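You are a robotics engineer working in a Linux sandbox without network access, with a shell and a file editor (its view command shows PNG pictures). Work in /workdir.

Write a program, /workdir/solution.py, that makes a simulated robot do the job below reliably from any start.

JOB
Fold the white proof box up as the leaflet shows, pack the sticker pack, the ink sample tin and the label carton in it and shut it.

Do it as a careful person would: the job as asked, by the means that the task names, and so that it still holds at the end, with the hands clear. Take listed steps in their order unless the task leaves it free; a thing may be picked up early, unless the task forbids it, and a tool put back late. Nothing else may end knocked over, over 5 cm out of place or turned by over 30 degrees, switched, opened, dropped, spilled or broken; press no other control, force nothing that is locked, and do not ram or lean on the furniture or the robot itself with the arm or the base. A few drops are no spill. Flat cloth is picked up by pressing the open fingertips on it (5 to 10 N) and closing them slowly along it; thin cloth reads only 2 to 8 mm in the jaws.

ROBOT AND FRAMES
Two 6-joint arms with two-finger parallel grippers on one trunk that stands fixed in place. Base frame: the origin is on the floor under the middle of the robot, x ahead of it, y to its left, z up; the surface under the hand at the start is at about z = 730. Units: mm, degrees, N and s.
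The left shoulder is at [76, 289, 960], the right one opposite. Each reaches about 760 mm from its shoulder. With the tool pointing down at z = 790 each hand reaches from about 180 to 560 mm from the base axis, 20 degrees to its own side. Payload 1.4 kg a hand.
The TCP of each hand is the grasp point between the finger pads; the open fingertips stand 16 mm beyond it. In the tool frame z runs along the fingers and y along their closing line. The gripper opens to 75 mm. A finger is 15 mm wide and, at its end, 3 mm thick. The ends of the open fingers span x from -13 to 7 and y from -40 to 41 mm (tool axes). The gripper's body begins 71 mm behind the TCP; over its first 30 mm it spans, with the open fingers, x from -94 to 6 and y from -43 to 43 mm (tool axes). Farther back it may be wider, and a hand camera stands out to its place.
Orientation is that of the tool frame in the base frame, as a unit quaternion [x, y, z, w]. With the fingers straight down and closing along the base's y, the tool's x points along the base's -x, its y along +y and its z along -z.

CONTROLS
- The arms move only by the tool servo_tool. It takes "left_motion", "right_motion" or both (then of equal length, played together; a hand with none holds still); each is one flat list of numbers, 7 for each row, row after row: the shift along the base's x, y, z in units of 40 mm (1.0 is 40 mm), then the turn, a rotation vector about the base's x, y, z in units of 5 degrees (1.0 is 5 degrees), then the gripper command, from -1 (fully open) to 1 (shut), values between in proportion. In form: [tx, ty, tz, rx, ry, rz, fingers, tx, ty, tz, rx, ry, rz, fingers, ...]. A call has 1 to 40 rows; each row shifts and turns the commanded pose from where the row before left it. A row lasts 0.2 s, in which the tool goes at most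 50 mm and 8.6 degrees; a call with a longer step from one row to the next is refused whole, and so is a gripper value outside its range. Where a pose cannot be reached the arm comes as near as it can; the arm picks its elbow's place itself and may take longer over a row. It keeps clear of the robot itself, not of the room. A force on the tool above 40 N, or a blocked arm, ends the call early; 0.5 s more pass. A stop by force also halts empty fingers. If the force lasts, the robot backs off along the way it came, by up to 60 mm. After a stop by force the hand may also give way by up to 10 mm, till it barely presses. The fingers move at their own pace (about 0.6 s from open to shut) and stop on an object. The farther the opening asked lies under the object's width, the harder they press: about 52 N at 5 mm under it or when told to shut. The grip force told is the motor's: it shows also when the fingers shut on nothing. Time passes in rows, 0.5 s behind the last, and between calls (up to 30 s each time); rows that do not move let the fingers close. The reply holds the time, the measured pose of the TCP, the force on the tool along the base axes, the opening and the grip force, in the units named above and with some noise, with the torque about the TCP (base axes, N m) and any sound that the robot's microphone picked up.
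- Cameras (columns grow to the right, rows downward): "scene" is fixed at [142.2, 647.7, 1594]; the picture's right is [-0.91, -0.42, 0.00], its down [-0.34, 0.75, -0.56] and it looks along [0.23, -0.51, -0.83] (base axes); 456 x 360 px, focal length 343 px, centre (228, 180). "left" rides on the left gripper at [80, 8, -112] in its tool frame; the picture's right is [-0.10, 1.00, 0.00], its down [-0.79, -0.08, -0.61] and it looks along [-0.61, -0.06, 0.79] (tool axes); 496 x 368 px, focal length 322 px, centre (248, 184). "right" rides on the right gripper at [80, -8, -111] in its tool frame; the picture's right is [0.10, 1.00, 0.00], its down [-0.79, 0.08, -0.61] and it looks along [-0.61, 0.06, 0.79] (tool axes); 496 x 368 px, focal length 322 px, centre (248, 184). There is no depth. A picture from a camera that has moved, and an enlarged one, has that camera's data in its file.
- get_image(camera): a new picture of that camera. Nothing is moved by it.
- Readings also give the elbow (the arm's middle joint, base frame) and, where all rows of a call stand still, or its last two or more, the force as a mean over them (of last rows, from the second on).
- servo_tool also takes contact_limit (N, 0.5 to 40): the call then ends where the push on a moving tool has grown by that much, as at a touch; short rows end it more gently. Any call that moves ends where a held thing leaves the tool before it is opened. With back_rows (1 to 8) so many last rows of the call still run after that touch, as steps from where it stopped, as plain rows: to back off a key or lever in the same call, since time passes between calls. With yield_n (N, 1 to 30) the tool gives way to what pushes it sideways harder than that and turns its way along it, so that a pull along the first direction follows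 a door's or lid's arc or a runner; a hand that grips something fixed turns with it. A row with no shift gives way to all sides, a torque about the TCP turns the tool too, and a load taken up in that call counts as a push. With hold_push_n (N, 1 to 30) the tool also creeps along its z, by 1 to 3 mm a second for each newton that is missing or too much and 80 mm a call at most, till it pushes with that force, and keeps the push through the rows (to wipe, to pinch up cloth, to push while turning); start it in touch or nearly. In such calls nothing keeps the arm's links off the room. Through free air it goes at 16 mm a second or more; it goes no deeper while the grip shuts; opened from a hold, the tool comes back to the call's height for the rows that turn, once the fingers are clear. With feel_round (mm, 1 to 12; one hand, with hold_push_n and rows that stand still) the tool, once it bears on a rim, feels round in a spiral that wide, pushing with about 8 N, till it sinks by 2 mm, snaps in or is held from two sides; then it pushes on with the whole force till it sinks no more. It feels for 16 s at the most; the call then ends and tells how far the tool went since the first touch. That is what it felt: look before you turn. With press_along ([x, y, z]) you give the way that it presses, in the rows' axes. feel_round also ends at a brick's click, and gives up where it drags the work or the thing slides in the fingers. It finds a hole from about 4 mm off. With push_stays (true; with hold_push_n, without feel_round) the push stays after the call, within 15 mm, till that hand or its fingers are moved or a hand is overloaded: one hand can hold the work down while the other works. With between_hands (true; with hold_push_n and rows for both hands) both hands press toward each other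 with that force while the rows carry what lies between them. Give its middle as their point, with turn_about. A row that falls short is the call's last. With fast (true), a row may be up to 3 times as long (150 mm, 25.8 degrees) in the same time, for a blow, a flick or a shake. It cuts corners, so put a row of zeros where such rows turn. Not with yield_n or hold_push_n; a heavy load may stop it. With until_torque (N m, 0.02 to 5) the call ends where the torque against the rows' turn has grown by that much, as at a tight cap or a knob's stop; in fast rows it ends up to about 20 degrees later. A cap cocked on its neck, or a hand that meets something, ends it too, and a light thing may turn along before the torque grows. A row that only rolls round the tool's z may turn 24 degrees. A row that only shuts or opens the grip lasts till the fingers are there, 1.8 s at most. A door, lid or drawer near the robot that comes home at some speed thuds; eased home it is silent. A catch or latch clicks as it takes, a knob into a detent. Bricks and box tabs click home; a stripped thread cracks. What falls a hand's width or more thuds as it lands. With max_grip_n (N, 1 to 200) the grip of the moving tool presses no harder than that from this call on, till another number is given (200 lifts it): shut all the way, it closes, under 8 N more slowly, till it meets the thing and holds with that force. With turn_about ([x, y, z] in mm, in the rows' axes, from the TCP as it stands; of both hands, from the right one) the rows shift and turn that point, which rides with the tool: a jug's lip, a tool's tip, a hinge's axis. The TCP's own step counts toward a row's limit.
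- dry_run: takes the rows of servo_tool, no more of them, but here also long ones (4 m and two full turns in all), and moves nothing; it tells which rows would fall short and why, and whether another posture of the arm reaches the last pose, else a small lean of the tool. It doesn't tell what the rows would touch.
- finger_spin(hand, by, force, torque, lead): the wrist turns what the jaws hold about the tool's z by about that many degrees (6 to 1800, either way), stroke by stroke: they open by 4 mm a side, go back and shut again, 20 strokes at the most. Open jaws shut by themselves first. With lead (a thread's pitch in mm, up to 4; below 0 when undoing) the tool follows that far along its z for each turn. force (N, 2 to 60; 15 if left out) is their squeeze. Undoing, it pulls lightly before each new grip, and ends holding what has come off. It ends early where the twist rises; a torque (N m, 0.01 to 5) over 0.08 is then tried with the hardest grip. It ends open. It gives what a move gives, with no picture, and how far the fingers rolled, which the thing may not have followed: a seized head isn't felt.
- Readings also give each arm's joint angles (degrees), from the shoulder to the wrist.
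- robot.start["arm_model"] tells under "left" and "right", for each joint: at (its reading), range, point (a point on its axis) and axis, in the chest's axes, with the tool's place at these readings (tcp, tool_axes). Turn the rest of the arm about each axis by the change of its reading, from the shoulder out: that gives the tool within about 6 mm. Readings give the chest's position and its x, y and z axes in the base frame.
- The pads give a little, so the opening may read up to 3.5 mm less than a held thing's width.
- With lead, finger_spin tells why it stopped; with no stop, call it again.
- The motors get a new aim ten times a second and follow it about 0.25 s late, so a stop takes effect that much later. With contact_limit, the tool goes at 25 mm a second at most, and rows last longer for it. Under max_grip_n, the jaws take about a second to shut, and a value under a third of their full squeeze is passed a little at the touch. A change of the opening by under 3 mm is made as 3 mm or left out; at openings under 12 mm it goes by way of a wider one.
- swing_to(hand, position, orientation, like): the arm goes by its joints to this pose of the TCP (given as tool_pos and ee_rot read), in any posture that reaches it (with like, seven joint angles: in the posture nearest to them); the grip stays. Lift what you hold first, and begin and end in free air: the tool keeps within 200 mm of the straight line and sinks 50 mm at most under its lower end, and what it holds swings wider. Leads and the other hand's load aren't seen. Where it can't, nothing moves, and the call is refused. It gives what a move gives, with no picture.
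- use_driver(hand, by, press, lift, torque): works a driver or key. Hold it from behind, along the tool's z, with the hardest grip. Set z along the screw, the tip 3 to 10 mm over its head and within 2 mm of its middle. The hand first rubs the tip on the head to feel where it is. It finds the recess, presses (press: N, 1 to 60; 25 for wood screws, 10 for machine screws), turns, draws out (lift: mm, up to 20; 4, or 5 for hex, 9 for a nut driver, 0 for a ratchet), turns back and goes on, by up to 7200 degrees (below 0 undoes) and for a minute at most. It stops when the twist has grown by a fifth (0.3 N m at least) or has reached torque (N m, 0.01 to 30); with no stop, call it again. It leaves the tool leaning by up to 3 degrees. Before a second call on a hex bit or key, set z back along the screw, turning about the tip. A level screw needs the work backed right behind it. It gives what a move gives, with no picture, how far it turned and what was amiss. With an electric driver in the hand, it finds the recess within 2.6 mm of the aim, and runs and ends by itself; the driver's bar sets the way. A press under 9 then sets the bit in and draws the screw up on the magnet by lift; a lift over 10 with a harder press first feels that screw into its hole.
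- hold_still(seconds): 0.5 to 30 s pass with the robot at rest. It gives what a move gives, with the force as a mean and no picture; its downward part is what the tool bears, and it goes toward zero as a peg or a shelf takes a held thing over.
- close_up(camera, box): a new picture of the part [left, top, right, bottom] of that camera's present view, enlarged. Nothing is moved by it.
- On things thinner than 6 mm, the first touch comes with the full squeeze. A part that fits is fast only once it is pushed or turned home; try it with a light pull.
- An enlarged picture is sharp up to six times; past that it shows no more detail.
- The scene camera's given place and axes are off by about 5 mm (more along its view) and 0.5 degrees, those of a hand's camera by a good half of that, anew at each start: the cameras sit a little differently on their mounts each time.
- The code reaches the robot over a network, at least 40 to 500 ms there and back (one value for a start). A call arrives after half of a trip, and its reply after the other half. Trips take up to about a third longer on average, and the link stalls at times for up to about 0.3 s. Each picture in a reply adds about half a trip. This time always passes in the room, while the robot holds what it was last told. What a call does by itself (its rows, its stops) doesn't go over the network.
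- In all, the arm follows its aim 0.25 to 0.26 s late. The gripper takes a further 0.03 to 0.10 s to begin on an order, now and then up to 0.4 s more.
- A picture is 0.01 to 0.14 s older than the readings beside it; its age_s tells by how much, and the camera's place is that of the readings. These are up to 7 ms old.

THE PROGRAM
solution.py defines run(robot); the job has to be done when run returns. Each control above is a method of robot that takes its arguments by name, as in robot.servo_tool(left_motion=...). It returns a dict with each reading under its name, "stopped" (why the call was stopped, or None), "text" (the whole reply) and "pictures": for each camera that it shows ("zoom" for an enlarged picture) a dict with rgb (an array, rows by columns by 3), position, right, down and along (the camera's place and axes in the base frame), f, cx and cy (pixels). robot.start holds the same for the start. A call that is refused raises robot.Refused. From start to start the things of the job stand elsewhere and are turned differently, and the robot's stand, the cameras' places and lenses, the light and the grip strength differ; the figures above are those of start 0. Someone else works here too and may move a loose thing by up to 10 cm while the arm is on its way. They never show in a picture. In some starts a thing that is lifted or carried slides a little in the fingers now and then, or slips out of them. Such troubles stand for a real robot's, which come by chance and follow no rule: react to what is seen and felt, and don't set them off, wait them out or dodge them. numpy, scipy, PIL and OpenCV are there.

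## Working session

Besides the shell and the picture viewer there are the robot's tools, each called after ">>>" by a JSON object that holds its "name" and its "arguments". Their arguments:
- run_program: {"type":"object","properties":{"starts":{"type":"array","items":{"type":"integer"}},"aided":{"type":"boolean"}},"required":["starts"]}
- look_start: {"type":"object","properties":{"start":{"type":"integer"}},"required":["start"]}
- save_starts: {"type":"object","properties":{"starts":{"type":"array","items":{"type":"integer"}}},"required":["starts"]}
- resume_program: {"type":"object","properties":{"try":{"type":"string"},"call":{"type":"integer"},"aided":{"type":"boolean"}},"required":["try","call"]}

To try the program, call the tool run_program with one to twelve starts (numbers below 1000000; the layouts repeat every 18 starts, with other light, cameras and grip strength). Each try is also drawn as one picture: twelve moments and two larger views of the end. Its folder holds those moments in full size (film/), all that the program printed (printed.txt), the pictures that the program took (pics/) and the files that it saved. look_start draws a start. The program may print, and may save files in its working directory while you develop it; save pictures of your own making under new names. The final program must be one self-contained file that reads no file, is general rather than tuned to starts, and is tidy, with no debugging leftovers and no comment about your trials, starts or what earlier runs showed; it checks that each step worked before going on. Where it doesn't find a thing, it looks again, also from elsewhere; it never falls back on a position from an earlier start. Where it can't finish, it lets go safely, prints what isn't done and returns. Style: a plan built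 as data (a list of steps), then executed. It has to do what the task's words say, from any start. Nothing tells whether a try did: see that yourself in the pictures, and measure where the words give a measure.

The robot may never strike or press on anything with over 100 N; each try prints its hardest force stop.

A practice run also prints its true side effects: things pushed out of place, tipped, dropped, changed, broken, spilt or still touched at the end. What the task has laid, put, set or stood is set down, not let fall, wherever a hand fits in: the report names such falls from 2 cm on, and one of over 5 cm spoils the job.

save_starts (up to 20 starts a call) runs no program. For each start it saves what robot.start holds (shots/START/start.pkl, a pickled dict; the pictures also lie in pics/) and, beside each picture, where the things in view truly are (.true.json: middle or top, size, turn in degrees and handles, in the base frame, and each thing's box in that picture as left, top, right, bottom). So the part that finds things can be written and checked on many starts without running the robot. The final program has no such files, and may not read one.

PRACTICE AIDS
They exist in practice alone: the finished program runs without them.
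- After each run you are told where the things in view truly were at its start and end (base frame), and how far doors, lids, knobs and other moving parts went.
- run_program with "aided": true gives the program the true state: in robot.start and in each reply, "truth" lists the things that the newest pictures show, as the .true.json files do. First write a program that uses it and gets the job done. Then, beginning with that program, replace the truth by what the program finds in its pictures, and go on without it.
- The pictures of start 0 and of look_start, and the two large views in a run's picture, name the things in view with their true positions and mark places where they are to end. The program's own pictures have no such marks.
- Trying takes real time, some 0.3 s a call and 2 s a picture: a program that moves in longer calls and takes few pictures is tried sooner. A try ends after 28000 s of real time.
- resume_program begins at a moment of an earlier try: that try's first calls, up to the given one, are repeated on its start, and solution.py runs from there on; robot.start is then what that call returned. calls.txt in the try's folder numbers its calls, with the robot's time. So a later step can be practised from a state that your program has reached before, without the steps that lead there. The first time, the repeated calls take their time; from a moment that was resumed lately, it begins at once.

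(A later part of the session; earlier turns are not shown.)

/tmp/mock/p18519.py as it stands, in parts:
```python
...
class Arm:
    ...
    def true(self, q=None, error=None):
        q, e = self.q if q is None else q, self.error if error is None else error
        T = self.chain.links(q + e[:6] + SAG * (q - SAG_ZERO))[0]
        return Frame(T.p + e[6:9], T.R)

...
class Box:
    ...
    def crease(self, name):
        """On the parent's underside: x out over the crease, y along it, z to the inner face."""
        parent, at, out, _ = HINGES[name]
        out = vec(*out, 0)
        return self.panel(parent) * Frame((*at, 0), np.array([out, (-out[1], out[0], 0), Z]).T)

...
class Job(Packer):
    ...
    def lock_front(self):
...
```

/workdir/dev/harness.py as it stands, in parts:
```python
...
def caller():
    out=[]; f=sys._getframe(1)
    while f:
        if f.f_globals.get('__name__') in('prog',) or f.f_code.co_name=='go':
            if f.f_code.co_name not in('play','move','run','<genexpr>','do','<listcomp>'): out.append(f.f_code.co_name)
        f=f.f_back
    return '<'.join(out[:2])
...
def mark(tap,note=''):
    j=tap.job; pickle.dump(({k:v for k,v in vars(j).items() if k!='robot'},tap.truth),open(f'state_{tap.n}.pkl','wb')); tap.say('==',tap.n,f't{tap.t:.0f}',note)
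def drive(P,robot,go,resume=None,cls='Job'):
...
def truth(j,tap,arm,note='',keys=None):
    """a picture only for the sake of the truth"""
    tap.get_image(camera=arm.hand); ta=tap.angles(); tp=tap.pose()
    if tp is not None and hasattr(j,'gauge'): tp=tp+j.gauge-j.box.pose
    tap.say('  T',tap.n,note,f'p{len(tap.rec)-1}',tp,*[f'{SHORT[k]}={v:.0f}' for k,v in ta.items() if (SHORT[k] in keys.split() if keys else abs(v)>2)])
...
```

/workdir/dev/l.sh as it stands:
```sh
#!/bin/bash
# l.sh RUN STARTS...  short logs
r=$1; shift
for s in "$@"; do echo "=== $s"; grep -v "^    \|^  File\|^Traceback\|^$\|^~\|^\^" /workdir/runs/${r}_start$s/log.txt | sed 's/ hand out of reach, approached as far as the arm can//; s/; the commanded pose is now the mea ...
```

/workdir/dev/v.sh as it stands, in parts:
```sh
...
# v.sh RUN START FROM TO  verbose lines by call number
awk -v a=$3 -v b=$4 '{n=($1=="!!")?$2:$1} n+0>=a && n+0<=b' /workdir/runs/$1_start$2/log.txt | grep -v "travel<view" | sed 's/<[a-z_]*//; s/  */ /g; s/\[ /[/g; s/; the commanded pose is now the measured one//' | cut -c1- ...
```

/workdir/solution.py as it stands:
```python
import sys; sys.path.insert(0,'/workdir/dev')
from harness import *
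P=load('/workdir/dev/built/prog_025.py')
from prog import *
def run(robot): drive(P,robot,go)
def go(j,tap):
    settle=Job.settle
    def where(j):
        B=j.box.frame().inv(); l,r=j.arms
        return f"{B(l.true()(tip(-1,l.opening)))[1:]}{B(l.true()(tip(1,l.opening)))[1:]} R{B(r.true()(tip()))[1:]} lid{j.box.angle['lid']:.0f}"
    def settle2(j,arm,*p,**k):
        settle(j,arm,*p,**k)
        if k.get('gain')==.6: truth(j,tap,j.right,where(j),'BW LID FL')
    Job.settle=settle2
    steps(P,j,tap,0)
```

View /workdir/runs/095_start1/film.png

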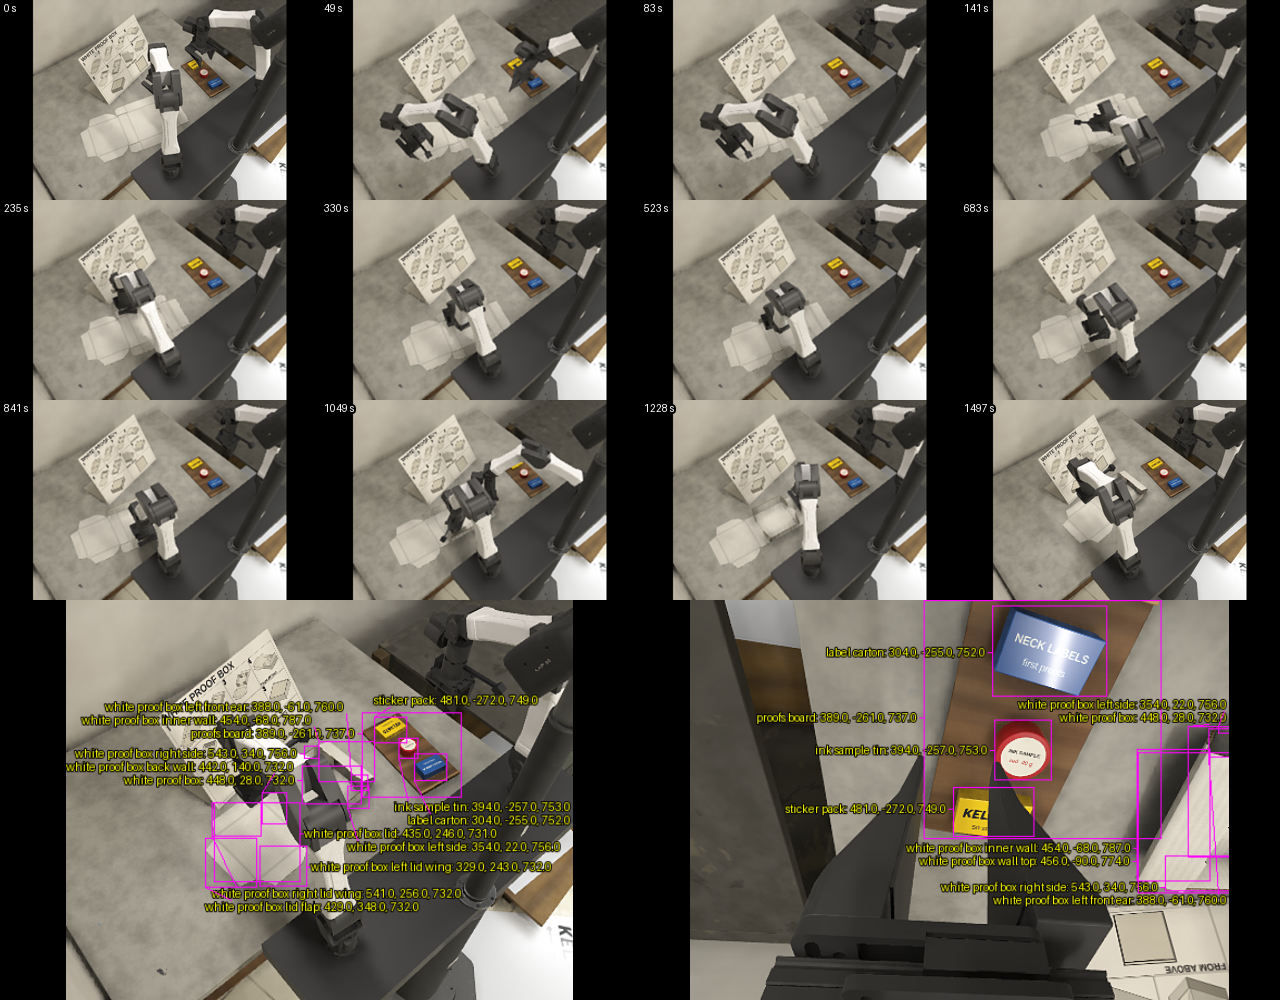

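```bash
cd /workdir; f(){ grep -n "roll_front" runs/095_start$1/log.txt | grep " r \[" | head -40 | awk '{print $2}' | sed -n '1p;$p' | tr '\n' ' '; }; for s in 2 5 12 14 7; do echo "== $s $(f $s)"; grep "roll_front" runs/095_start$s/log.txt | grep " r \[\|choose" | awk '/choose/{print;next} {n++} n>9' | sed 's/<[a-z_]*//; s/  */ /g; s/\[ /[/g; s/ dq.*//' | head -34; done
```

```text
== 2 996 1035 
 1005 settle r [-43. -74.9 68.3] miss [-3. 6.4 -1. ] w 55.8 F [1. -0. 2.]
 1006 settle r [-43.3 -76.3 68. ] miss [-3.3 5. -1.3] w 55.8 F [-0. -3. 4.]
 1007 settle r [-43.5 -78.6 67.4] miss [-3.5 2.6 -1.9] w 55.8 F [0. -0. 3.]
 1008 roll_front r [-43.9 -82. 55.7] miss [-3.9 -3.2 -7.2] w 55.9 F [0. 2. 5.]
 1009 settle r [-44.3 -86.1 53.2] miss [-4.3 -7.3 -9.7] w 55.8 F [1. -2. 4.]
 1010 settle r [-43.7 -87.6 52.9] miss [-3.7 -8.9 -10.1] w 55.8 F [0. -1. 4.]
 1011 settle r [-42.8 -87.8 52.7] miss [-2.8 -9. -10.2] w 55.8 F [0. -5. 4.]
 1012 settle r [-43.2 -86.6 53.9] miss [-3.2 -7.8 -9. ] w 55.7 F [-0. -4. 3.]
 1013 settle r [-42.1 -85.4 53.7] miss [-2.1 -6.6 -9.2] w 55.7 F [0. -1. 2.]
 1014 roll_front r [-41.9 -86.1 53.1] miss [-1.9 -8.2 -2.6] w 51.9 F [-0. -2. 6.]
 1015 settle r [-41.8 -84.7 52.3] miss [-1.8 -6.9 -3.5] w 51.9 F [-1. -4. 6.]
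 1016 settle r [-41.1 -84.1 50.9] miss [-1.1 -6.3 -4.8] w 51.9 F [-2. -5. 7.]
 1017 settle r [-40.9 -80.6 49.8] miss [-0.9 -2.7 -5.9] w 51.9 F [-0. 3. 4.]
 1018 settle r [-40.9 -80.2 50.2] miss [-0.9 -2.4 -5.5] w 51.8 F [1. 3. 4.]
 1019 settle r [-40.9 -80. 50. ] miss [-0.9 -2.1 -5.7] w 51.9 F [-0. 4. 4.]
 1020 roll_front r [-42. -84.2 48.4] miss [-2. -7.5 1.7] w 46.2 F [-1. 4. 8.]
 1021 settle r [-41.4 -84. 47.5] miss [-1.4 -7.3 0.8] w 46.2 F [-1. -0. 9.]
 1022 settle r [-41.6 -83.6 38.6] miss [-1.6 -6.9 -8.1] w 46.2 F [0. -2. 8.]
 1023 settle r [-41.4 -85.6 31.8] miss [-1.4 -8.9 -14.9] w 46.2 F [-1. -2. 5.]
 1024 settle r [-41.6 -84.9 32.9] miss [-1.6 -8.1 -13.8] w 46.2 F [-0. 7. 3.]
 1025 settle r [-41. -85.2 32.6] miss [-1. -8.5 -14.1] w 46.2 F [-0. -1. 4.]
 1026 roll_front r [-37.5 -84.8 38.3] miss [2.5 -8.6 0.8] w 36.5 F [-1. 4. 5.]
 1027 settle r [-37.5 -84.7 38.3] miss [2.5 -8.4 0.7] w 36.4 F [-0. 0. 3.]
 1028 settle r [-37.9 -84.4 38.2] miss [2.1 -8.2 0.6] w 36.3 F [-0. -2. 4.]
 1029 settle r [-38. -84.5 37.8] miss [2. -8.3 0.3] w 36.3 F [-1. -2. 5.]
 1030 settle r [-38.1 -83.3 38.6] miss [1.9 -7.1 1.1] w 36.2 F [-2. 1. 5.]
 1031 settle r [-37.7 -80.6 35.2] miss [2.3 -4.4 -2.4] w 36.2 F [-1. 4. 3.]
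 1032 roll_front r [-36. -76.6 38. ] miss [4. 0.7 8.3] w 26.3 F [-2. -6. 1.]
 1033 settle r [-36.9 -76. 38. ] miss [3.1 1.2 8.2] w 26.3 F [-1. -1. 3.]
 1034 settle r [-36.6 -76. 37.6] miss [3.4 1.2 7.8] w 26.3 F [-1. -4. 3.]
 1035 settle r [-36.2 -74.8 32.8] miss [3.8 2.4 3.1] w 26.1 F [1. 4. 4.]
 1036 settle r [-36.2 -75.4 32.2] miss [3.8 1.9 2.4] w 26.1 F [-0. -3. 3.]
 1037 roll_front r [-35.4 -76.3 33.3] miss [4.6 4. 9.4] w 19.0 F [-2. 2. 2.]
 1038 settle r [-35.4 -76.5 33.1] miss [4.6 3.7 9.1] w 19.0 F [-1. 4. 3.]
== 5 472 512 
 482 roll_front r [-41.9 -80.1 52.9] miss [-1.9 -1.4 -10.1] w 55.9 F [1. 1. 5.]
 483 settle r [-41.6 -84.6 52. ] miss [-1.6 -5.9 -10.9] w 55.9 F [1. -1. 3.]
 484 settle r [-41.5 -85.3 52.1] miss [-1.5 -6.7 -10.8] w 55.9 F [2. 1. 3.]
 485 settle r [-41.6 -86.4 53.2] miss [-1.6 -7.8 -9.7] w 55.9 F [1. -2. 2.]
 486 settle r [-41.4 -86.2 54. ] miss [-1.4 -7.5 -8.9] w 55.9 F [1. -1. 2.]
 487 settle r [-41.4 -86. 54.5] miss [-1.4 -7.3 -8.5] w 55.9 F [2. 1. 2.]
 488 roll_front r [-40.9 -90. 56.1] miss [-0.9 -12.3 0.3] w 52.1 F [1. -0. 5.]
 489 settle r [-41.2 -88.2 53.6] miss [-1.2 -10.5 -2.1] w 51.7 F [1. -1. 6.]
 490 settle r [-41.6 -85.1 52.9] miss [-1.6 -7.4 -2.8] w 51.7 F [1. 1. 5.]
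 491 settle r [-41.1 -83.6 51.3] miss [-1.1 -5.9 -4.4] w 51.7 F [1. -2. 5.]
 492 settle r [-41.2 -84. 51.3] miss [-1.2 -6.3 -4.5] w 51.7 F [-1. -3. 5.]
 493 settle r [-41.7 -83.5 50.9] miss [-1.7 -5.8 -4.9] w 51.7 F [0. -4. 4.]
 494 roll_front r [-41.5 -83.9 46. ] miss [-1.5 -7.2 -0.7] w 46.0 F [1. 2. 6.]
 495 settle r [-41.4 -83.5 40.4] miss [-1.4 -6.9 -6.3] w 46.0 F [1. 3. 6.]
 496 settle r [-42.2 -83.1 38.5] miss [-2.2 -6.5 -8.2] w 46.0 F [1. 3. 6.]
 497 settle r [-41.2 -83.9 38.8] miss [-1.2 -7.3 -7.8] w 46.0 F [1. 0. 4.]
 498 settle r [-41.2 -83.9 38.1] miss [-1.2 -7.2 -8.6] w 46.0 F [1. 1. 4.]
 499 settle r [-41.2 -83. 39. ] miss [-1.2 -6.3 -7.7] w 46.0 F [2. 5. 4.]
 500 roll_front r [-39.2 -81.6 41. ] miss [0.8 -5.5 3.4] w 36.5 F [3. 8. 5.]
 501 settle r [-39.6 -81.3 41.1] miss [0.4 -5.2 3.5] w 36.5 F [-0. 0. 3.]
 502 settle r [-39.9 -80.5 41.2] miss [0.1 -4.4 3.6] w 36.5 F [1. 4. 6.]
 503 settle r [-39.9 -80.5 40.8] miss [0.1 -4.3 3.2] w 36.5 F [1. 5. 6.]
 504 settle r [-40.8 -80.2 40.7] miss [-0.8 -4.1 3.2] w 36.5 F [-1. -2. 6.]
 505 settle r [-40.7 -79.9 40.4] miss [-0.7 -3.8 2.8] w 36.5 F [-0. -0. 5.]
 506 roll_front r [-38.9 -77.9 36.1] miss [1.1 -0.8 6.4] w 27.0 F [0. -0. 3.]
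 507 settle r [-38.8 -77.7 35.3] miss [1.2 -0.6 5.5] w 27.0 F [-1. -6. 4.]
 508 settle r [-39.4 -76.7 34.5] miss [0.6 0.4 4.7] w 27.0 F [-1. -6. 4.]
 509 roll_front r [-37.9 -78.1 34.2] miss [2.1 2. 10.2] w 18.6 F [-1. -9. 4.]
 510 settle r [-38.7 -77.7 34.2] miss [1.3 2.5 10.2] w 18.6 F [1. 2. 6.]
 511 settle r [-38.6 -77.2 34.7] miss [1.5 3. 10.7] w 18.6 F [-0. -0. 6.]
 512 settle r [-38.3 -78.2 33.3] miss [1.7 1.9 9.3] w 18.6 F [-0. -0. 9.]
 513 settle r [-38.3 -78.3 32.9] miss [1.7 1.9 8.9] w 18.6 F [-1. -3. 10.]
 514 settle r [-38.2 -77.8 32.9] miss [1.8 2.4 9. ] w 18.6 F [-0. 1. 10.]
 515 roll_front r [-39.7 -75.8 33.1] miss [0.3 7.2 18.4] w 16.7 F [-1. -7. 13.]
== 12 466 506 
 476 roll_front r [-42.6 -86.8 78.7] miss [-2.6 3.8 2.2] w 55.7 F [-1. -6. 1.]
 477 settle r [-42.6 -86.8 79.2] miss [-2.6 3.7 2.7] w 55.7 F [1. -2. 2.]
 478 settle r [-42.4 -87.2 78.3] miss [-2.4 3.4 1.8] w 55.7 F [0. -3. 2.]
 479 roll_front r [-42.5 -74.2 72.5] miss [-2.5 7. 2.4] w 55.7 F [-0. -3. 3.]
 480 settle r [-42.3 -75.2 72.1] miss [-2.3 6. 2. ] w 55.7 F [-0. -2. 3.]
 481 settle r [-42.1 -75.5 71.8] miss [-2.1 5.7 1.7] w 56.0 F [0. 0. 5.]
 482 settle r [-42. -77.6 70.8] miss [-2. 3.6 0.7] w 55.7 F [-0. -1. 4.]
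 483 roll_front r [-44. -82.8 57.3] miss [-4. -4. -6.4] w 56.0 F [0. -1. 6.]
 484 settle r [-43.6 -85.4 56.2] miss [-3.6 -6.6 -7.5] w 56.0 F [0. 0. 4.]
 485 settle r [-43.3 -88.4 52.8] miss [-3.3 -9.6 -10.9] w 56.0 F [-1. -1. 4.]
 486 settle r [-43.5 -88.8 52.7] miss [-3.5 -10. -11. ] w 55.7 F [-1. -4. 4.]
 487 settle r [-43.5 -88.5 53.6] miss [-3.5 -9.7 -10.2] w 55.7 F [0. -2. 3.]
 488 settle r [-43.1 -86.9 54.9] miss [-3.1 -8.1 -8.8] w 55.7 F [-1. -1. 2.]
 489 roll_front r [-43.5 -89.2 51.7] miss [-3.5 -11.4 -4.8] w 51.8 F [-2. -3. 6.]
 490 settle r [-41.5 -88.2 50.4] miss [-1.5 -10.4 -6.1] w 51.8 F [-0. -3. 5.]
 491 settle r [-42.5 -86.5 49.8] miss [-2.5 -8.7 -6.7] w 51.8 F [1. 1. 6.]
 492 settle r [-43.1 -85.4 50.4] miss [-3.1 -7.6 -6.1] w 51.8 F [-1. -1. 5.]
 493 settle r [-42.8 -84. 50. ] miss [-2.8 -6.2 -6.5] w 51.8 F [-1. -4. 4.]
 494 settle r [-42.5 -84.1 50.1] miss [-2.5 -6.3 -6.5] w 51.8 F [-0. 0. 4.]
 495 roll_front r [-41.4 -86.8 45. ] miss [-1.3 -10.1 -2.4] w 46.2 F [-1. -1. 6.]
 496 settle r [-41.5 -84.8 42.8] miss [-1.5 -8.1 -4.7] w 45.9 F [0. 4. 6.]
 497 settle r [-41.2 -85.7 37. ] miss [-1.2 -8.9 -10.5] w 45.9 F [-1. 2. 5.]
 498 settle r [-40.9 -85. 36.4] miss [-0.9 -8.3 -11.1] w 45.9 F [2. 6. 4.]
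 499 settle r [-41. -85.2 35.9] miss [-1. -8.5 -11.6] w 45.9 F [1. 5. 3.]
 500 settle r [-41. -85.3 36.4] miss [-1. -8.6 -11.1] w 45.9 F [-2. -3. 2.]
 501 roll_front r [-39.8 -84.2 43. ] miss [0.2 -8. 4.6] w 36.1 F [-2. 0. 4.]
 502 settle r [-39. -83.8 42.5] miss [1. -7.6 4.1] w 36.1 F [-2. 1. 6.]
 503 settle r [-39.3 -83.5 41.8] miss [0.8 -7.3 3.4] w 36.1 F [-3. -3. 5.]
 504 settle r [-38.9 -82.8 40. ] miss [1.1 -6.5 1.7] w 36.1 F [-2. -3. 4.]
 505 settle r [-37. -78.8 36.4] miss [3. -2.6 -2. ] w 36.1 F [-4. -4. 4.]
 506 roll_front r [-35.4 -77.3 37.2] miss [4.6 -0.1 6.6] w 24.9 F [-1. 5. 2.]
 507 settle r [-35.3 -76.9 36.6] miss [4.7 0.3 6.1] w 24.6 F [1. 8. 4.]
 508 settle r [-35.4 -76.2 33.8] miss [4.6 1. 3.3] w 24.6 F [-1. -1. 3.]
 509 settle r [-35.6 -75.9 34. ] miss [4.4 1.4 3.4] w 24.6 F [-3. -4. 3.]
== 14 513 555 
 525 settle r [-40.6 -106.3 81.3] miss [-0.6 5.7 4.3] w 55.6 F [-0. -4. 1.]
 526 settle r [-40.9 -106.3 81.7] miss [-0.8 5.7 4.7] w 55.6 F [1. -3. 1.]
 527 settle r [-41. -106.8 81.1] miss [-1. 5.2 4.2] w 55.6 F [-0. -1. 1.]
 528 settle r [-40.7 -106.8 80.8] miss [-0.7 5.2 3.8] w 55.6 F [-0. -2. 2.]
 529 settle r [-40.7 -106.5 81.7] miss [-0.7 5.5 4.8] w 55.6 F [0. 1. 2.]
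 530 roll_front r [-40.7 -86.2 77.5] miss [-0.7 4.3 1.8] w 55.7 F [0. -4. 3.]
 531 roll_front r [-42.5 -79.9 68. ] miss [-2.5 1.2 -1.3] w 55.7 F [-1. -3. 4.]
 532 roll_front r [-42.5 -79.9 52.4] miss [-2.5 -1.2 -10.5] w 55.9 F [2. -1. 6.]
 533 settle r [-42.6 -82.9 52.4] miss [-2.6 -4.3 -10.5] w 55.9 F [1. -2. 5.]
 534 settle r [-43.1 -85.6 54. ] miss [-3.1 -6.9 -8.9] w 55.8 F [1. -2. 4.]
 535 settle r [-43.1 -85.2 54.1] miss [-3.1 -6.6 -8.8] w 55.8 F [0. -2. 5.]
 536 settle r [-42.7 -85. 54.4] miss [-2.7 -6.3 -8.5] w 55.8 F [0. -2. 3.]
 537 settle r [-42.4 -85.3 55.6] miss [-2.4 -6.6 -7.3] w 55.8 F [0. 0. 4.]
 538 roll_front r [-42.7 -86.6 53.4] miss [-2.7 -8.9 -2.3] w 51.8 F [0. -2. 7.]
 539 settle r [-41.8 -84.4 52.8] miss [-1.8 -6.7 -2.9] w 51.8 F [0. 1. 7.]
 540 settle r [-40.9 -83.1 51.6] miss [-0.9 -5.3 -4.1] w 51.8 F [0. 2. 6.]
 541 settle r [-40.8 -80.8 51.3] miss [-0.8 -3.1 -4.4] w 51.8 F [1. 4. 5.]
 542 settle r [-40.9 -81.1 51.2] miss [-0.9 -3.4 -4.5] w 51.8 F [-0. 2. 5.]
 543 settle r [-40.9 -81.4 50.3] miss [-0.9 -3.7 -5.4] w 51.8 F [0. -1. 5.]
 544 roll_front r [-40.1 -84.5 48.5] miss [-0. -7.9 1.8] w 46.3 F [-1. 4. 11.]
 545 settle r [-40.8 -88.7 30.1] miss [-0.8 -12. -16.6] w 46.3 F [1. 2. 6.]
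 546 settle r [-41. -88.2 30.5] miss [-1. -11.6 -16.2] w 46.3 F [0. 6. 5.]
 547 settle r [-41. -88. 30.9] miss [-1. -11.4 -15.7] w 46.3 F [0. 2. 4.]
 548 settle r [-40. -87.9 31.4] miss [0. -11.2 -15.3] w 46.2 F [1. 4. 3.]
 549 settle r [-41.1 -87.5 31.6] miss [-1.1 -10.8 -15.1] w 46.2 F [1. -1. 2.]
 550 roll_front r [-40.8 -83.7 38.5] miss [-0.8 -7.6 1. ] w 37.6 F [1. 2. 2.]
 551 settle r [-40.7 -82.9 39.4] miss [-0.7 -6.8 1.8] w 37.4 F [1. 9. 2.]
 552 settle r [-40.3 -83.5 38.9] miss [-0.3 -7.3 1.3] w 37.4 F [0. 5. 3.]
 553 settle r [-40.2 -84.4 36.5] miss [-0.2 -8.3 -1.1] w 37.4 F [-1. -5. 4.]
 554 settle r [-39.9 -82.2 36. ] miss [0.1 -6.1 -1.6] w 37.3 F [-1. 1. 3.]
 555 settle r [-39.8 -81.6 33.7] miss [0.2 -5.4 -3.9] w 37.4 F [0. -1. 3.]
 556 roll_front r [-36.1 -75.4 41.7] miss [3.9 1.7 12. ] w 25.0 F [-1. 2. 1.]
 557 settle r [-35.8 -75.3 41.3] miss [4.2 1.8 11.6] w 25.0 F [-2. 1. 3.]
 558 settle r [-36.1 -74.6 40.5] miss [3.9 2.6 10.8] w 25.0 F [-1. 4. 3.]
== 7 489 533 
 500 roll_front r [-40.3 -152.3 61.1] miss [-0.3 -2.4 -4.7] w 29.8 F [2. -1. -2.]
 501 settle r [-41.1 -150.9 62.5] miss [-1.1 -1. -3.3] w 29.8 F [3. -1. -2.]
 502 roll_front r [-41.5 -134.3 70.5] miss [-1.5 -1.1 -2.4] w 49.7 F [3. -2. -0.]
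 503 roll_front r [-44.6 -112.1 75. ] miss [-4.6 0. -1.9] w 55.5 F [2. -1. -0.]
 504 roll_front r [-45.5 -89. 73. ] miss [-5.5 1.6 -2.7] w 55.5 F [-1. -3. 1.]
 505 settle r [-45.3 -88.8 73.7] miss [-5.3 1.8 -2. ] w 55.5 F [0. -1. 3.]
 506 settle r [-44.7 -89.3 73.7] miss [-4.7 1.3 -2. ] w 55.5 F [-1. -2. 2.]
 507 settle r [-44.4 -89. 73.9] miss [-4.4 1.6 -1.8] w 55.5 F [-0. -1. 2.]
 508 roll_front r [-45.6 -80.3 68.3] miss [-5.6 0.9 -1. ] w 55.7 F [-1. -3. 4.]
 509 settle r [-44.9 -81.3 67.7] miss [-4.9 -0.1 -1.5] w 55.7 F [-2. -2. 4.]
 510 settle r [-45.1 -80.8 67.7] miss [-5.1 0.4 -1.6] w 55.7 F [-1. -3. 4.]
 511 settle r [-43.8 -81. 68.1] miss [-3.8 0.2 -1.2] w 55.7 F [-2. -1. 4.]
 512 roll_front r [-44.3 -78. 61.5] miss [-4.3 0.7 -1.4] w 55.9 F [0. 1. 7.]
 513 roll_front r [-44.9 -78. 58.9] miss [-4.9 -0.2 3.2] w 52.2 F [-2. 3. 11.]
 514 settle r [-44.8 -78. 56.5] miss [-4.8 -0.2 0.8] w 52.2 F [-2. -0. 10.]
 515 roll_front r [-46.5 -76.6 53.2] miss [-6.5 0.1 6.6] w 47.0 F [-2. 3. 17.]
 516 settle r [-46.2 -76.4 50.8] miss [-6.2 0.4 4.2] w 47.0 F [-3. 3. 17.]
 517 settle r [-46.5 -77.8 48.9] miss [-6.5 -1.1 2.2] w 46.9 F [-3. 4. 19.]
 518 settle r [-45.6 -76.7 49. ] miss [-5.6 0. 2.3] w 46.9 F [-6. 3. 20.]
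 519 settle r [-46.4 -78.8 46.6] miss [-6.4 -2. -0.1] w 46.9 F [-3. 3. 20.]
 520 settle r [-45.9 -77.7 47.1] miss [-5.9 -1. 0.5] w 46.9 F [-5. 2. 20.]
 521 roll_front r [-44.7 -74.1 47.2] miss [-4.6 2.1 9.7] w 36.9 F [-7. 4. 20.]
 522 settle r [-45.9 -76. 45.1] miss [-5.9 0.2 7.6] w 36.7 F [-6. 5. 22.]
 523 settle r [-45.1 -76.5 44.1] miss [-5.1 -0.3 6.6] w 36.6 F [-7. 4. 22.]
 524 settle r [-45.1 -76.7 42.7] miss [-5.1 -0.5 5.2] w 36.4 F [-8. 3. 26.]
 525 settle r [-45.2 -76.9 41.2] miss [-5.2 -0.7 3.7] w 36.4 F [-9. 4. 25.]
 526 settle r [-44.5 -77. 40.7] miss [-4.5 -0.8 3.1] w 36.4 F [-8. 3. 25.]
 530 roll_front r [-29.7 -78.9 6.3] miss [-0.1 1.3 0.1] w 26.8 F [1. 1. -1.]
 531 settle r [-36.4 -78.5 20.6] miss [3.6 -1.3 -9.1] w 24.6 F [1. 1. -3.]
 532 settle r [-38.1 -78.8 28.8] miss [1.9 -1.5 -0.9] w 24.6 F [2. 1. -3.]
 533 roll_front r [-39. -88. 25.3] miss [1. -7.7 1.4] w 19.6 F [1. 5. 3.]
 534 settle r [-39. -88.1 25.3] miss [1. -7.8 1.4] w 19.6 F [2. 5. 3.]
 535 settle r [-39. -88. 23.9] miss [1. -7.8 -0.1] w 19.5 F [2. 3. 3.]
 536 settle r [-38.9 -87.6 22.9] miss [1.1 -7.3 -1.1] w 19.5 F [2. 6. 3.]
```

```bash
cd /workdir; cat > dev/x_front.py <<'E'
def run(robot): drive(P,robot,go,[('095_start0',391),('095_start5',438),('095_start12',420),('095_start8',411),('095_start14',477),('095_start16',451),('095_start1',656)])
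def go(j,tap):
    left,right=j.arms
    settle,move=Job.settle,Job.move
    def st(arm,note):
        C=j.box.crease('front wall').inv(); T=right.true()
        a,b=sorted((C(T(tip(s,right.opening)))[::2] for s in (1,-1)),key=lambda p:p[0])
        truth(j,tap,right,f'{note} in{a} out{b} w{right.opening} F{np.round(C.R@arm.force)[::2]}','FW WT IW RFE LFE LS RS')
    def move2(j,arm,*w,**k):
        r=move(j,arm,*w,**k)
        if 'roll_front' in caller() and 'travel' not in caller() and arm.true()(tip())[2]>745: st(arm,caller()[:4])
        elif k.get('max_grip_n')==20: st(left if caller().startswith('press') else right,'press')
        return r
    Job.move=move2
    j.lock_front()
    mark(tap,'4 front')
E
python3 build.py dev/x_front.py; cat build.py; for s in 3 4 9; do N=28 W=140 dev/l.sh 095 $s; done
```

```text
"""build.py            -> solution.py, self-contained
   build.py FILE       -> development stub that runs FILE's go(j, tap) on a snapshot of the sources"""
import glob,sys,os
code='\n\n'.join(open(f).read() for f in sorted(glob.glob('/workdir/src/[0-9]*.py')))
if len(sys.argv)==1:
    open('/workdir/solution.py','w').write(code)
else:
    os.makedirs('/workdir/dev/built',exist_ok=True)
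    path='/workdir/dev/built/prog_%03d.py'%len(glob.glob('/workdir/dev/built/prog_*.py')); open(path,'w').write(code)
    open('/workdir/solution.py','w').write(f"import sys; sys.path.insert(0,'/workdir/dev')\nfrom harness import *\nP=load('{path}')\nfrom prog import *\n"+open(sys.argv[1]).read())
=== 3
 ratchet[0,1,40] p42 [441.3 237. -42.1] e[-1.5 -0.4 -0.4] s0.74 LS=36(36) RBE=-1(-13)
 ratchet[0,1,40] p44 [441.5 236.4 -42. ] e[-1.1 -1.2 -0.4] s0.70 LS=57(58) RBE=-1(-13)
 roll[40,1,128] p46 [440.1 236.4 -42.3] e[-1.3 -0.4 -0.2] s0.77 LS=75(75) RBE=-1(-13)
 lay[40,1] p48 [441.7 236.2 -42.1] e[-0.5 -0.5 -0.1] s0.79 LS=79(78) RBE=-1(-13)
 lay[40,1] p50 [442.2 235.2 -42. ] e[-0.6 -1. -0.1] s0.80 LS=83(83) RBE=-1(-13)
== 317 t703 2 stand the left side up
 route roll_ear 4/4 [442.2 235.2 -42. ] -> [420. 240. -22.5] 0s
 carry[0,0,1,0] p51 [420.2 236.6 -23.1] e[-1.7 -2.6 -0.3] s0.75 RFE=-2(-13) RBE=-1(-13)
 roll_ear[-1,0,84] p53 [420.6 237.1 -22.8] e[-1.3 -2.2 -0. ] s0.75 RFE=-2(-13) LBE=82(82) RBE=-1(-13)
 roll_ear[-1,0,88] p55 [420.6 237.1 -22.6] e[-0.8 -2.2 -0. ] s0.75 RFE=-3(-13) RBE=81(81)
 roll_ear[1,0,88] p57 [419.8 237.5 -22.3] e[-1. -1.6 0. ] s0.74 LFE=81(80) RFE=-2(-13)
 !! 406 let_go<turn_ears right: row 1 (row 1: the arm would meet the robot's body; short by 5.0 mm and 0.0 degrees)
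 !! 407 let_go<turn_ears right: row 1 (row 1: the arm would meet the robot's body; short by 19.0 mm and 1.0 degrees)
 !! 408 settle<let_go right: row 3 (row 3: the arm would meet the robot's body; short by 3.0 mm and 0.0 degrees)
 !! 409 settle<let_go right: row 4 (row 4: the arm would meet the robot's body; short by 9.0 mm and 0.0 degrees)
 !! 410 settle<let_go right: row 5 (row 5: the arm would meet the robot's body; short by 8.0 mm and 0.0 degrees)
PRINT Once more, since the box is not to be made out
== 426 t1003 trouble
 !! 428 let_go<leave right: row 3 (row 3: the arm would meet the robot's body; short by 22.0 mm and 0.0 degrees)
 !! 429 let_go<leave right: row 4 (row 4: the arm would meet the robot's body; short by 21.0 mm and 0.0 degrees)
 !! 431 settle<let_go right: row 1 (row 1: the arm would meet the robot's body; short by 31.0 mm and 5.0 degrees)
 !! 432 settle<let_go stopped in row 3 (right hand): the force on the tool passed its limit at 40 N
PRINT Once more, since the box is not to be made out
== 452 t1072 trouble
PRINT Once more, since the box is not to be made out
== 469 t1121 trouble
prog.Trouble: the box is not to be made out
end 486 t1172
=== 4
 roll[40,-1,143] p40 [364.6 181.9 -15.3] e[-0.7 -1.1 0. ] s0.84 RS=83(85)
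 !! 241 lay<fold_up stopped in row 30 (left hand): the arm was blocked (hand on something outside)
 lay[0,1] p42 [342.6 189. -18.5] e[-0.9 -2.1 -0.1] s0.81
== 253 t430 1 stand the right side up
 route ratchet 3/3 [342.6 189. -18.5] -> [400. 180. -15.] 1s
 carry[1,0,1,0] p43 [400.7 180.8 -15.3] e[ 1.2 -0.1 0. ] s0.94
 ratchet[-20,1,46] p45 [399. 179.2 -15.8] e[ 1.1 -2.1 -0.2] s0.94 LS=25(24)
 ratchet[-20,1,46] p47 [397.4 179.5 -16. ] e[ 1. -1.8 -0.1] s0.89 LS=44(43)
 !! 303 ratchet<fold_up stopped in row 1 (left hand): the held thing left the tool
 ratchet[0,1,46] p49 [397.9 178.1 -16. ] e[ 0.6 -2.3 -0.2] s0.88
 !! 318 ratchet<fold_up stopped in row 9 (left hand): the held thing left the tool
 ratchet[-20,1,46] p51 [399. 177. -16.3] e[ 1.6 -2.4 -0.1] s0.92 LS=60(60)
 roll[-40,1,131] p53 [398.3 176.1 -16.3] e[ 0.9 -2.1 -0.1] s0.95 LS=77(76)
 lay[0,1] p55 [399. 175.9 -16.4] e[ 0.6 -2.3 -0.2] s0.94 LS=81(80)
 lay[0,1] p57 [399.2 176. -16.4] e[ 0.8 -2.4 -0.2] s0.90 LS=84(83)
== 379 t698 2 stand the left side up
 roll_ear[-1,0,84] p59 [398.1 177.2 -16.4] e[ 0.1 -1.2 -0.4] s0.88 LBE=80(80)
 roll_ear[-1,0,84] p61 [398.6 176.5 -16.4] e[ 0.5 -1.9 -0.3] s0.83 RBE=80(81)
 roll_ear[1,0,88] p63 [398.5 177.1 -16.4] e[ 0.9 -1. -0.2] s0.84 LFE=83(82)
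 !! 455 travel<roll_ear heard: thud
PRINT Once more, since the box is not to be made out
== 478 t934 trouble
PRINT Once more, since the box is not to be made out
== 498 t984 trouble
PRINT Once more, since the box is not to be made out
== 515 t1028 trouble
prog.Trouble: the box is not to be made out
end 532 t1071
=== 9
 !! 168 ratchet<fold_up stopped in row 10 (left hand): the held thing left the tool
 ratchet[0,-1,52] p34 [376.1 273.9 -22.8] e[0.5 1.2 0.3] s0.97 RS=14(14)
 ratchet[0,-1,52] p36 [368. 277.5 -21.7] e[0.3 1.5 0.2] s0.97 RS=34(37)
 ratchet[0,-1,52] p38 [367.6 277.7 -21.7] e[0.2 1.6 0.2] s0.82 RS=50(52)
 roll[40,1,148] p40 [368.3 281.2 -21.3] e[0.9 1.5 0.4] s0.82 RS=88(88) RFE=-1(-12) RBE=1(-12)
== 235 t397 1 stand the right side up
 route ratchet 3/3 [368.3 281.2 -21.3] -> [400. 280. -22.5] 0s
 carry[1,0,1,0] p41 [396. 277.6 -21.7] e[-0.1 1.8 0.3] s0.79 RFE=-2(-12) RBE=-0(-12)
 !! 252 ratchet<fold_up left: row 8 (row 8: the arm would meet the robot's body; short by 5.0 mm and 1.0 degrees)
 ratchet[-20,-1,46] p43 [396. 278.3 -22.1] e[0.3 2.1 0.1] s0.89 LS=6(5) RFE=-2(-12) RBE=-1(-12)
 ratchet[-20,-1,46] p45 [396.9 277.6 -22.4] e[0.4 1.8 0.2] s0.90 LS=25(25) RFE=-2(-12) RBE=-1(-12)
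 ratchet[-20,-1,46] p47 [398.8 277. -22.2] e[-0.1 2. 0.3] s0.86 LS=46(45) RFE=-3(-12) RBE=-2(-12)
 roll[0,-1,137] p49 [392.5 280. -21.3] e[0.4 2.2 0.2] s0.89 LS=81(80) RFE=-3(-12) RBE=-2(-12)
 lay[0,-1] p51 [392.9 279.6 -21.3] e[0.8 1.8 0.2] s0.88 RFE=-3(-12) RBE=-2(-12)
 lay[0,-1] p53 [393.9 279. -21.3] e[2. 1.3 0.3] s0.89 LS=84(84) RFE=-2(-12) RBE=-2(-12)
== 361 t670 2 stand the left side up
 roll_ear[-1,0,84] p55 [392.7 279.3 -21.5] e[0.4 1.5 0.3] s0.77 RFE=-3(-12) LBE=81(82) RBE=-1(-12)
 roll_ear[-1,0,84] p57 [393. 278.9 -21.6] e[0.4 1.2 0.1] s0.83 RFE=-3(-12) RBE=81(82)
 roll_ear[1,0,88] p59 [392.2 279.6 -21. ] e[1. 1.8 0.5] s0.80 LFE=80(80) RFE=-9(-12)
 !! 436 travel<roll_ear heard: thud
PRINT Once more, since the box is not to be made out
== 462 t917 trouble
PRINT Once more, since the box is not to be made out
== 482 t968 trouble
PRINT Once more, since the box is not to be made out
== 499 t1011 trouble
prog.Trouble: the box is not to be made out
end 516 t1055
```

>>> {"name": "resume_program", "arguments": {"try": "095_start5", "call": 438, "aided": true}}

```text
start 5: the program ran to its end; ended at 1040 s after 196 calls; force stops 1, the hardest at 42 N; side effects: proof box front is still touched; proof box inner is still touched; picture: runs/096_start5/film.png
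truly, at the start (base frame, mm): white proof box middle [410.0, 108.0, 731.0], turned -23.0 degrees; sticker pack middle [542.0, -231.0, 749.0], turned 101.0 degrees; white proof box inside top [411.0, 110.0, 733.0], turned -23.0 degrees; ink sample tin middle [454.0, -239.0, 753.0], turned 98.0 degrees; label carton middle [366.0, -262.0, 752.0], turned 94.0 degrees; white proof box left front ear middle [259.0, 51.0, 731.0], turned to -0.0 degrees (shut 90.0, open 0.0); white proof box front wall middle [366.0, 6.0, 731.0], turned to -0.0 degrees (shut 90.0, open 0.0); white proof box wall top middle [355.0, -21.0, 731.0], turned to -0.0 degrees (shut 90.0, open 0.0); white proof box inner wall middle [344.0, -46.0, 731.0], turned to -0.0 degrees (shut 90.0, open 0.0); white proof box left side middle [303.0, 154.0, 731.0], turned to 0.0 degrees (shut 90.0, open 0.0); proofs board middle [450.0, -245.0, 737.0], turned 98.0 degrees; white proof box right front ear middle [473.0, -41.0, 731.0], turned to -0.0 degrees (shut 90.0, open 0.0); white proof box left back ear middle [347.0, 256.0, 731.0], turned to 0.0 degrees (shut 90.0, open 0.0); white proof box right side middle [517.0, 62.0, 731.0], turned to 0.0 degrees (shut 90.0, open 0.0); white proof box back wall middle [454.0, 211.0, 731.0], turned to -0.0 degrees (shut 90.0, open 0.0); white proof box right back ear middle [561.0, 164.0, 731.0], turned to 0.0 degrees (shut 90.0, open 0.0)
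truly, at the end (base frame, mm): white proof box middle [435.0, 215.0, 735.0], turned -16.0 degrees; sticker pack middle [542.0, -231.0, 749.0], turned 101.0 degrees; white proof box inside top [436.0, 217.0, 736.0], turned -16.0 degrees; ink sample tin middle [454.0, -239.0, 753.0], turned 98.0 degrees; label carton middle [366.0, -262.0, 752.0], turned 94.0 degrees; white proof box left front ear middle [352.0, 152.0, 758.0], turned to 90.0 degrees (shut 90.0, open 0.0); white proof box inner wall middle [413.0, 137.0, 761.0], turned to 120.9 degrees (shut 90.0, open 0.0); white proof box front wall middle [412.0, 132.0, 757.0], turned to 90.5 degrees (shut 90.0, open 0.0); white proof box wall top middle [412.0, 134.0, 783.0], turned to 58.5 degrees (shut 90.0, open 0.0); white proof box back wall middle [466.0, 323.0, 738.0], turned to -1.5 degrees (shut 90.0, open 0.0); white proof box left back ear middle [397.0, 317.0, 764.0], turned to 79.6 degrees (shut 90.0, open 0.0); white proof box right back ear middle [521.0, 281.0, 764.0], turned to 81.7 degrees (shut 90.0, open 0.0); white proof box left side middle [346.0, 240.0, 760.0], turned to 87.8 degrees (shut 90.0, open 0.0); white proof box right front ear middle [473.0, 117.0, 758.0], turned to 90.0 degrees (shut 90.0, open 0.0); white proof box right side middle [524.0, 189.0, 760.0], turned to 87.8 degrees (shut 90.0, open 0.0); white proof box lid middle [495.0, 425.0, 738.0], turned to -0.5 degrees (shut 90.0, open 0.0)
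truly, parts that move: white proof box left front ear turns from 90 (shut) to 0 (open) degrees: -0 at the start, -13.4 to 142.1 on the way, 90 at the end; white proof box front wall turns from 90 (shut) to 0 (open) degrees: -0 at the start, -0.8 to 90.8 on the way, 90.5 at the end; white proof box wall top turns from 90 (shut) to 0 (open) degrees: -0 at the start, -1.9 to 58.5 on the way, 58.5 at the end; white proof box inner wall turns from 90 (shut) to 0 (open) degrees: -0 at the start, -0 to 123 on the way, 120.9 at the end; white proof box left side turns from 90 (shut) to 0 (open) degrees: 0 at the start, 0 to 141 on the way, 87.8 at the end; white proof box right front ear turns from 90 (shut) to 0 (open) degrees: -0 at the start, -27.5 to 142.4 on the way, 90 at the end; white proof box left back ear turns from 90 (shut) to 0 (open) degrees: 0 at the start, -13.4 to 142.4 on the way, 79.6 at the end; white proof box right side turns from 90 (shut) to 0 (open) degrees: 0 at the start, 0 to 147.5 on the way, 87.8 at the end
```

>>> {"name": "resume_program", "arguments": {"try": "095_start12", "call": 420, "aided": true}}

```text
start 12: the program ran to its end; ended at 1126 s after 160 calls; force stops 1, the hardest at 40 N; side effects: proof box is still touched; proof box front is still touched; proof box inner is still touched; proof box lid is still touched; picture: runs/097_start12/film.png
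truly, at the start (base frame, mm): white proof box middle [481.0, 125.0, 731.0], turned 36.0 degrees; sticker pack middle [351.0, -285.0, 749.0], turned -76.0 degrees; white proof box inside top [480.0, 126.0, 733.0], turned 36.0 degrees; ink sample tin middle [438.0, -273.0, 753.0], turned -79.0 degrees; label carton middle [525.0, -247.0, 752.0], turned -83.0 degrees; proofs board middle [442.0, -267.0, 737.0], turned -79.0 degrees; white proof box left back ear middle [322.0, 147.0, 731.0], turned to 0.0 degrees (shut 90.0, open 0.0); white proof box left side middle [387.0, 56.0, 731.0], turned to 0.0 degrees (shut 90.0, open 0.0); white proof box left lid wing middle [265.0, 242.0, 731.0], turned to 0.0 degrees (shut 90.0, open 0.0); white proof box left front ear middle [453.0, -35.0, 731.0], turned to -0.0 degrees (shut 90.0, open 0.0); white proof box back wall middle [416.0, 215.0, 731.0], turned to -0.0 degrees (shut 90.0, open 0.0); white proof box lid middle [354.0, 302.0, 731.0], turned to 0.0 degrees (shut 90.0, open 0.0); white proof box front wall middle [547.0, 34.0, 731.0], turned to -0.0 degrees (shut 90.0, open 0.0); white proof box inner wall middle [580.0, -11.0, 731.0], turned to -0.0 degrees (shut 90.0, open 0.0); white proof box wall top middle [564.0, 11.0, 731.0], turned to -0.0 degrees (shut 90.0, open 0.0); white proof box lid flap middle [294.0, 384.0, 731.0], turned to 0.0 degrees (shut 90.0, open 0.0)
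truly, at the end (base frame, mm): white proof box middle [450.0, 234.0, 731.0], turned -7.0 degrees; sticker pack middle [351.0, -285.0, 749.0], turned -76.0 degrees; white proof box inside top [451.0, 236.0, 733.0], turned -7.0 degrees; ink sample tin middle [438.0, -273.0, 753.0], turned -79.0 degrees; label carton middle [525.0, -247.0, 752.0], turned -83.0 degrees; white proof box left front ear middle [378.0, 159.0, 757.0], turned to 89.9 degrees (shut 90.0, open 0.0); white proof box wall top middle [440.0, 150.0, 785.0], turned to 25.8 degrees (shut 90.0, open 0.0); white proof box inner wall middle [441.0, 160.0, 764.0], turned to 133.3 degrees (shut 90.0, open 0.0); white proof box front wall middle [440.0, 148.0, 757.0], turned to 90.5 degrees (shut 90.0, open 0.0); white proof box back wall middle [464.0, 345.0, 731.0], turned to -0.0 degrees (shut 90.0, open 0.0); white proof box right back ear middle [524.0, 312.0, 757.0], turned to 83.8 degrees (shut 90.0, open 0.0); white proof box left back ear middle [398.0, 328.0, 757.0], turned to 82.3 degrees (shut 90.0, open 0.0); white proof box left side middle [359.0, 245.0, 757.0], turned to 89.6 degrees (shut 90.0, open 0.0); white proof box right side middle [541.0, 223.0, 757.0], turned to 89.7 degrees (shut 90.0, open 0.0); white proof box right front ear middle [502.0, 144.0, 757.0], turned to 89.9 degrees (shut 90.0, open 0.0); white proof box lid middle [477.0, 451.0, 731.0], turned to 0.0 degrees (shut 90.0, open 0.0)
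truly, parts that move: white proof box left back ear turns from 90 (shut) to 0 (open) degrees: 0 at the start, -2.4 to 142.5 on the way, 82.3 at the end; white proof box left side turns from 90 (shut) to 0 (open) degrees: 0 at the start, 0 to 135.9 on the way, 89.6 at the end; white proof box left lid wing turns from 90 (shut) to 0 (open) degrees: 0 at the start, 0 to 0.1 on the way, 0.1 at the end; white proof box left front ear turns from 90 (shut) to 0 (open) degrees: -0 at the start, -2.4 to 142.6 on the way, 89.9 at the end; white proof box back wall turns from 90 (shut) to 0 (open) degrees: -0 at the start, -0.6 to 0.2 on the way, -0 at the end; white proof box lid turns from 90 (shut) to 0 (open) degrees: 0 at the start, 0 to 0.2 on the way, 0 at the end; white proof box front wall turns from 90 (shut) to 0 (open) degrees: -0 at the start, -2.2 to 90.6 on the way, 90.5 at the end; white proof box inner wall turns from 90 (shut) to 0 (open) degrees: -0 at the start, -0 to 136.5 on the way, 133.3 at the end
```

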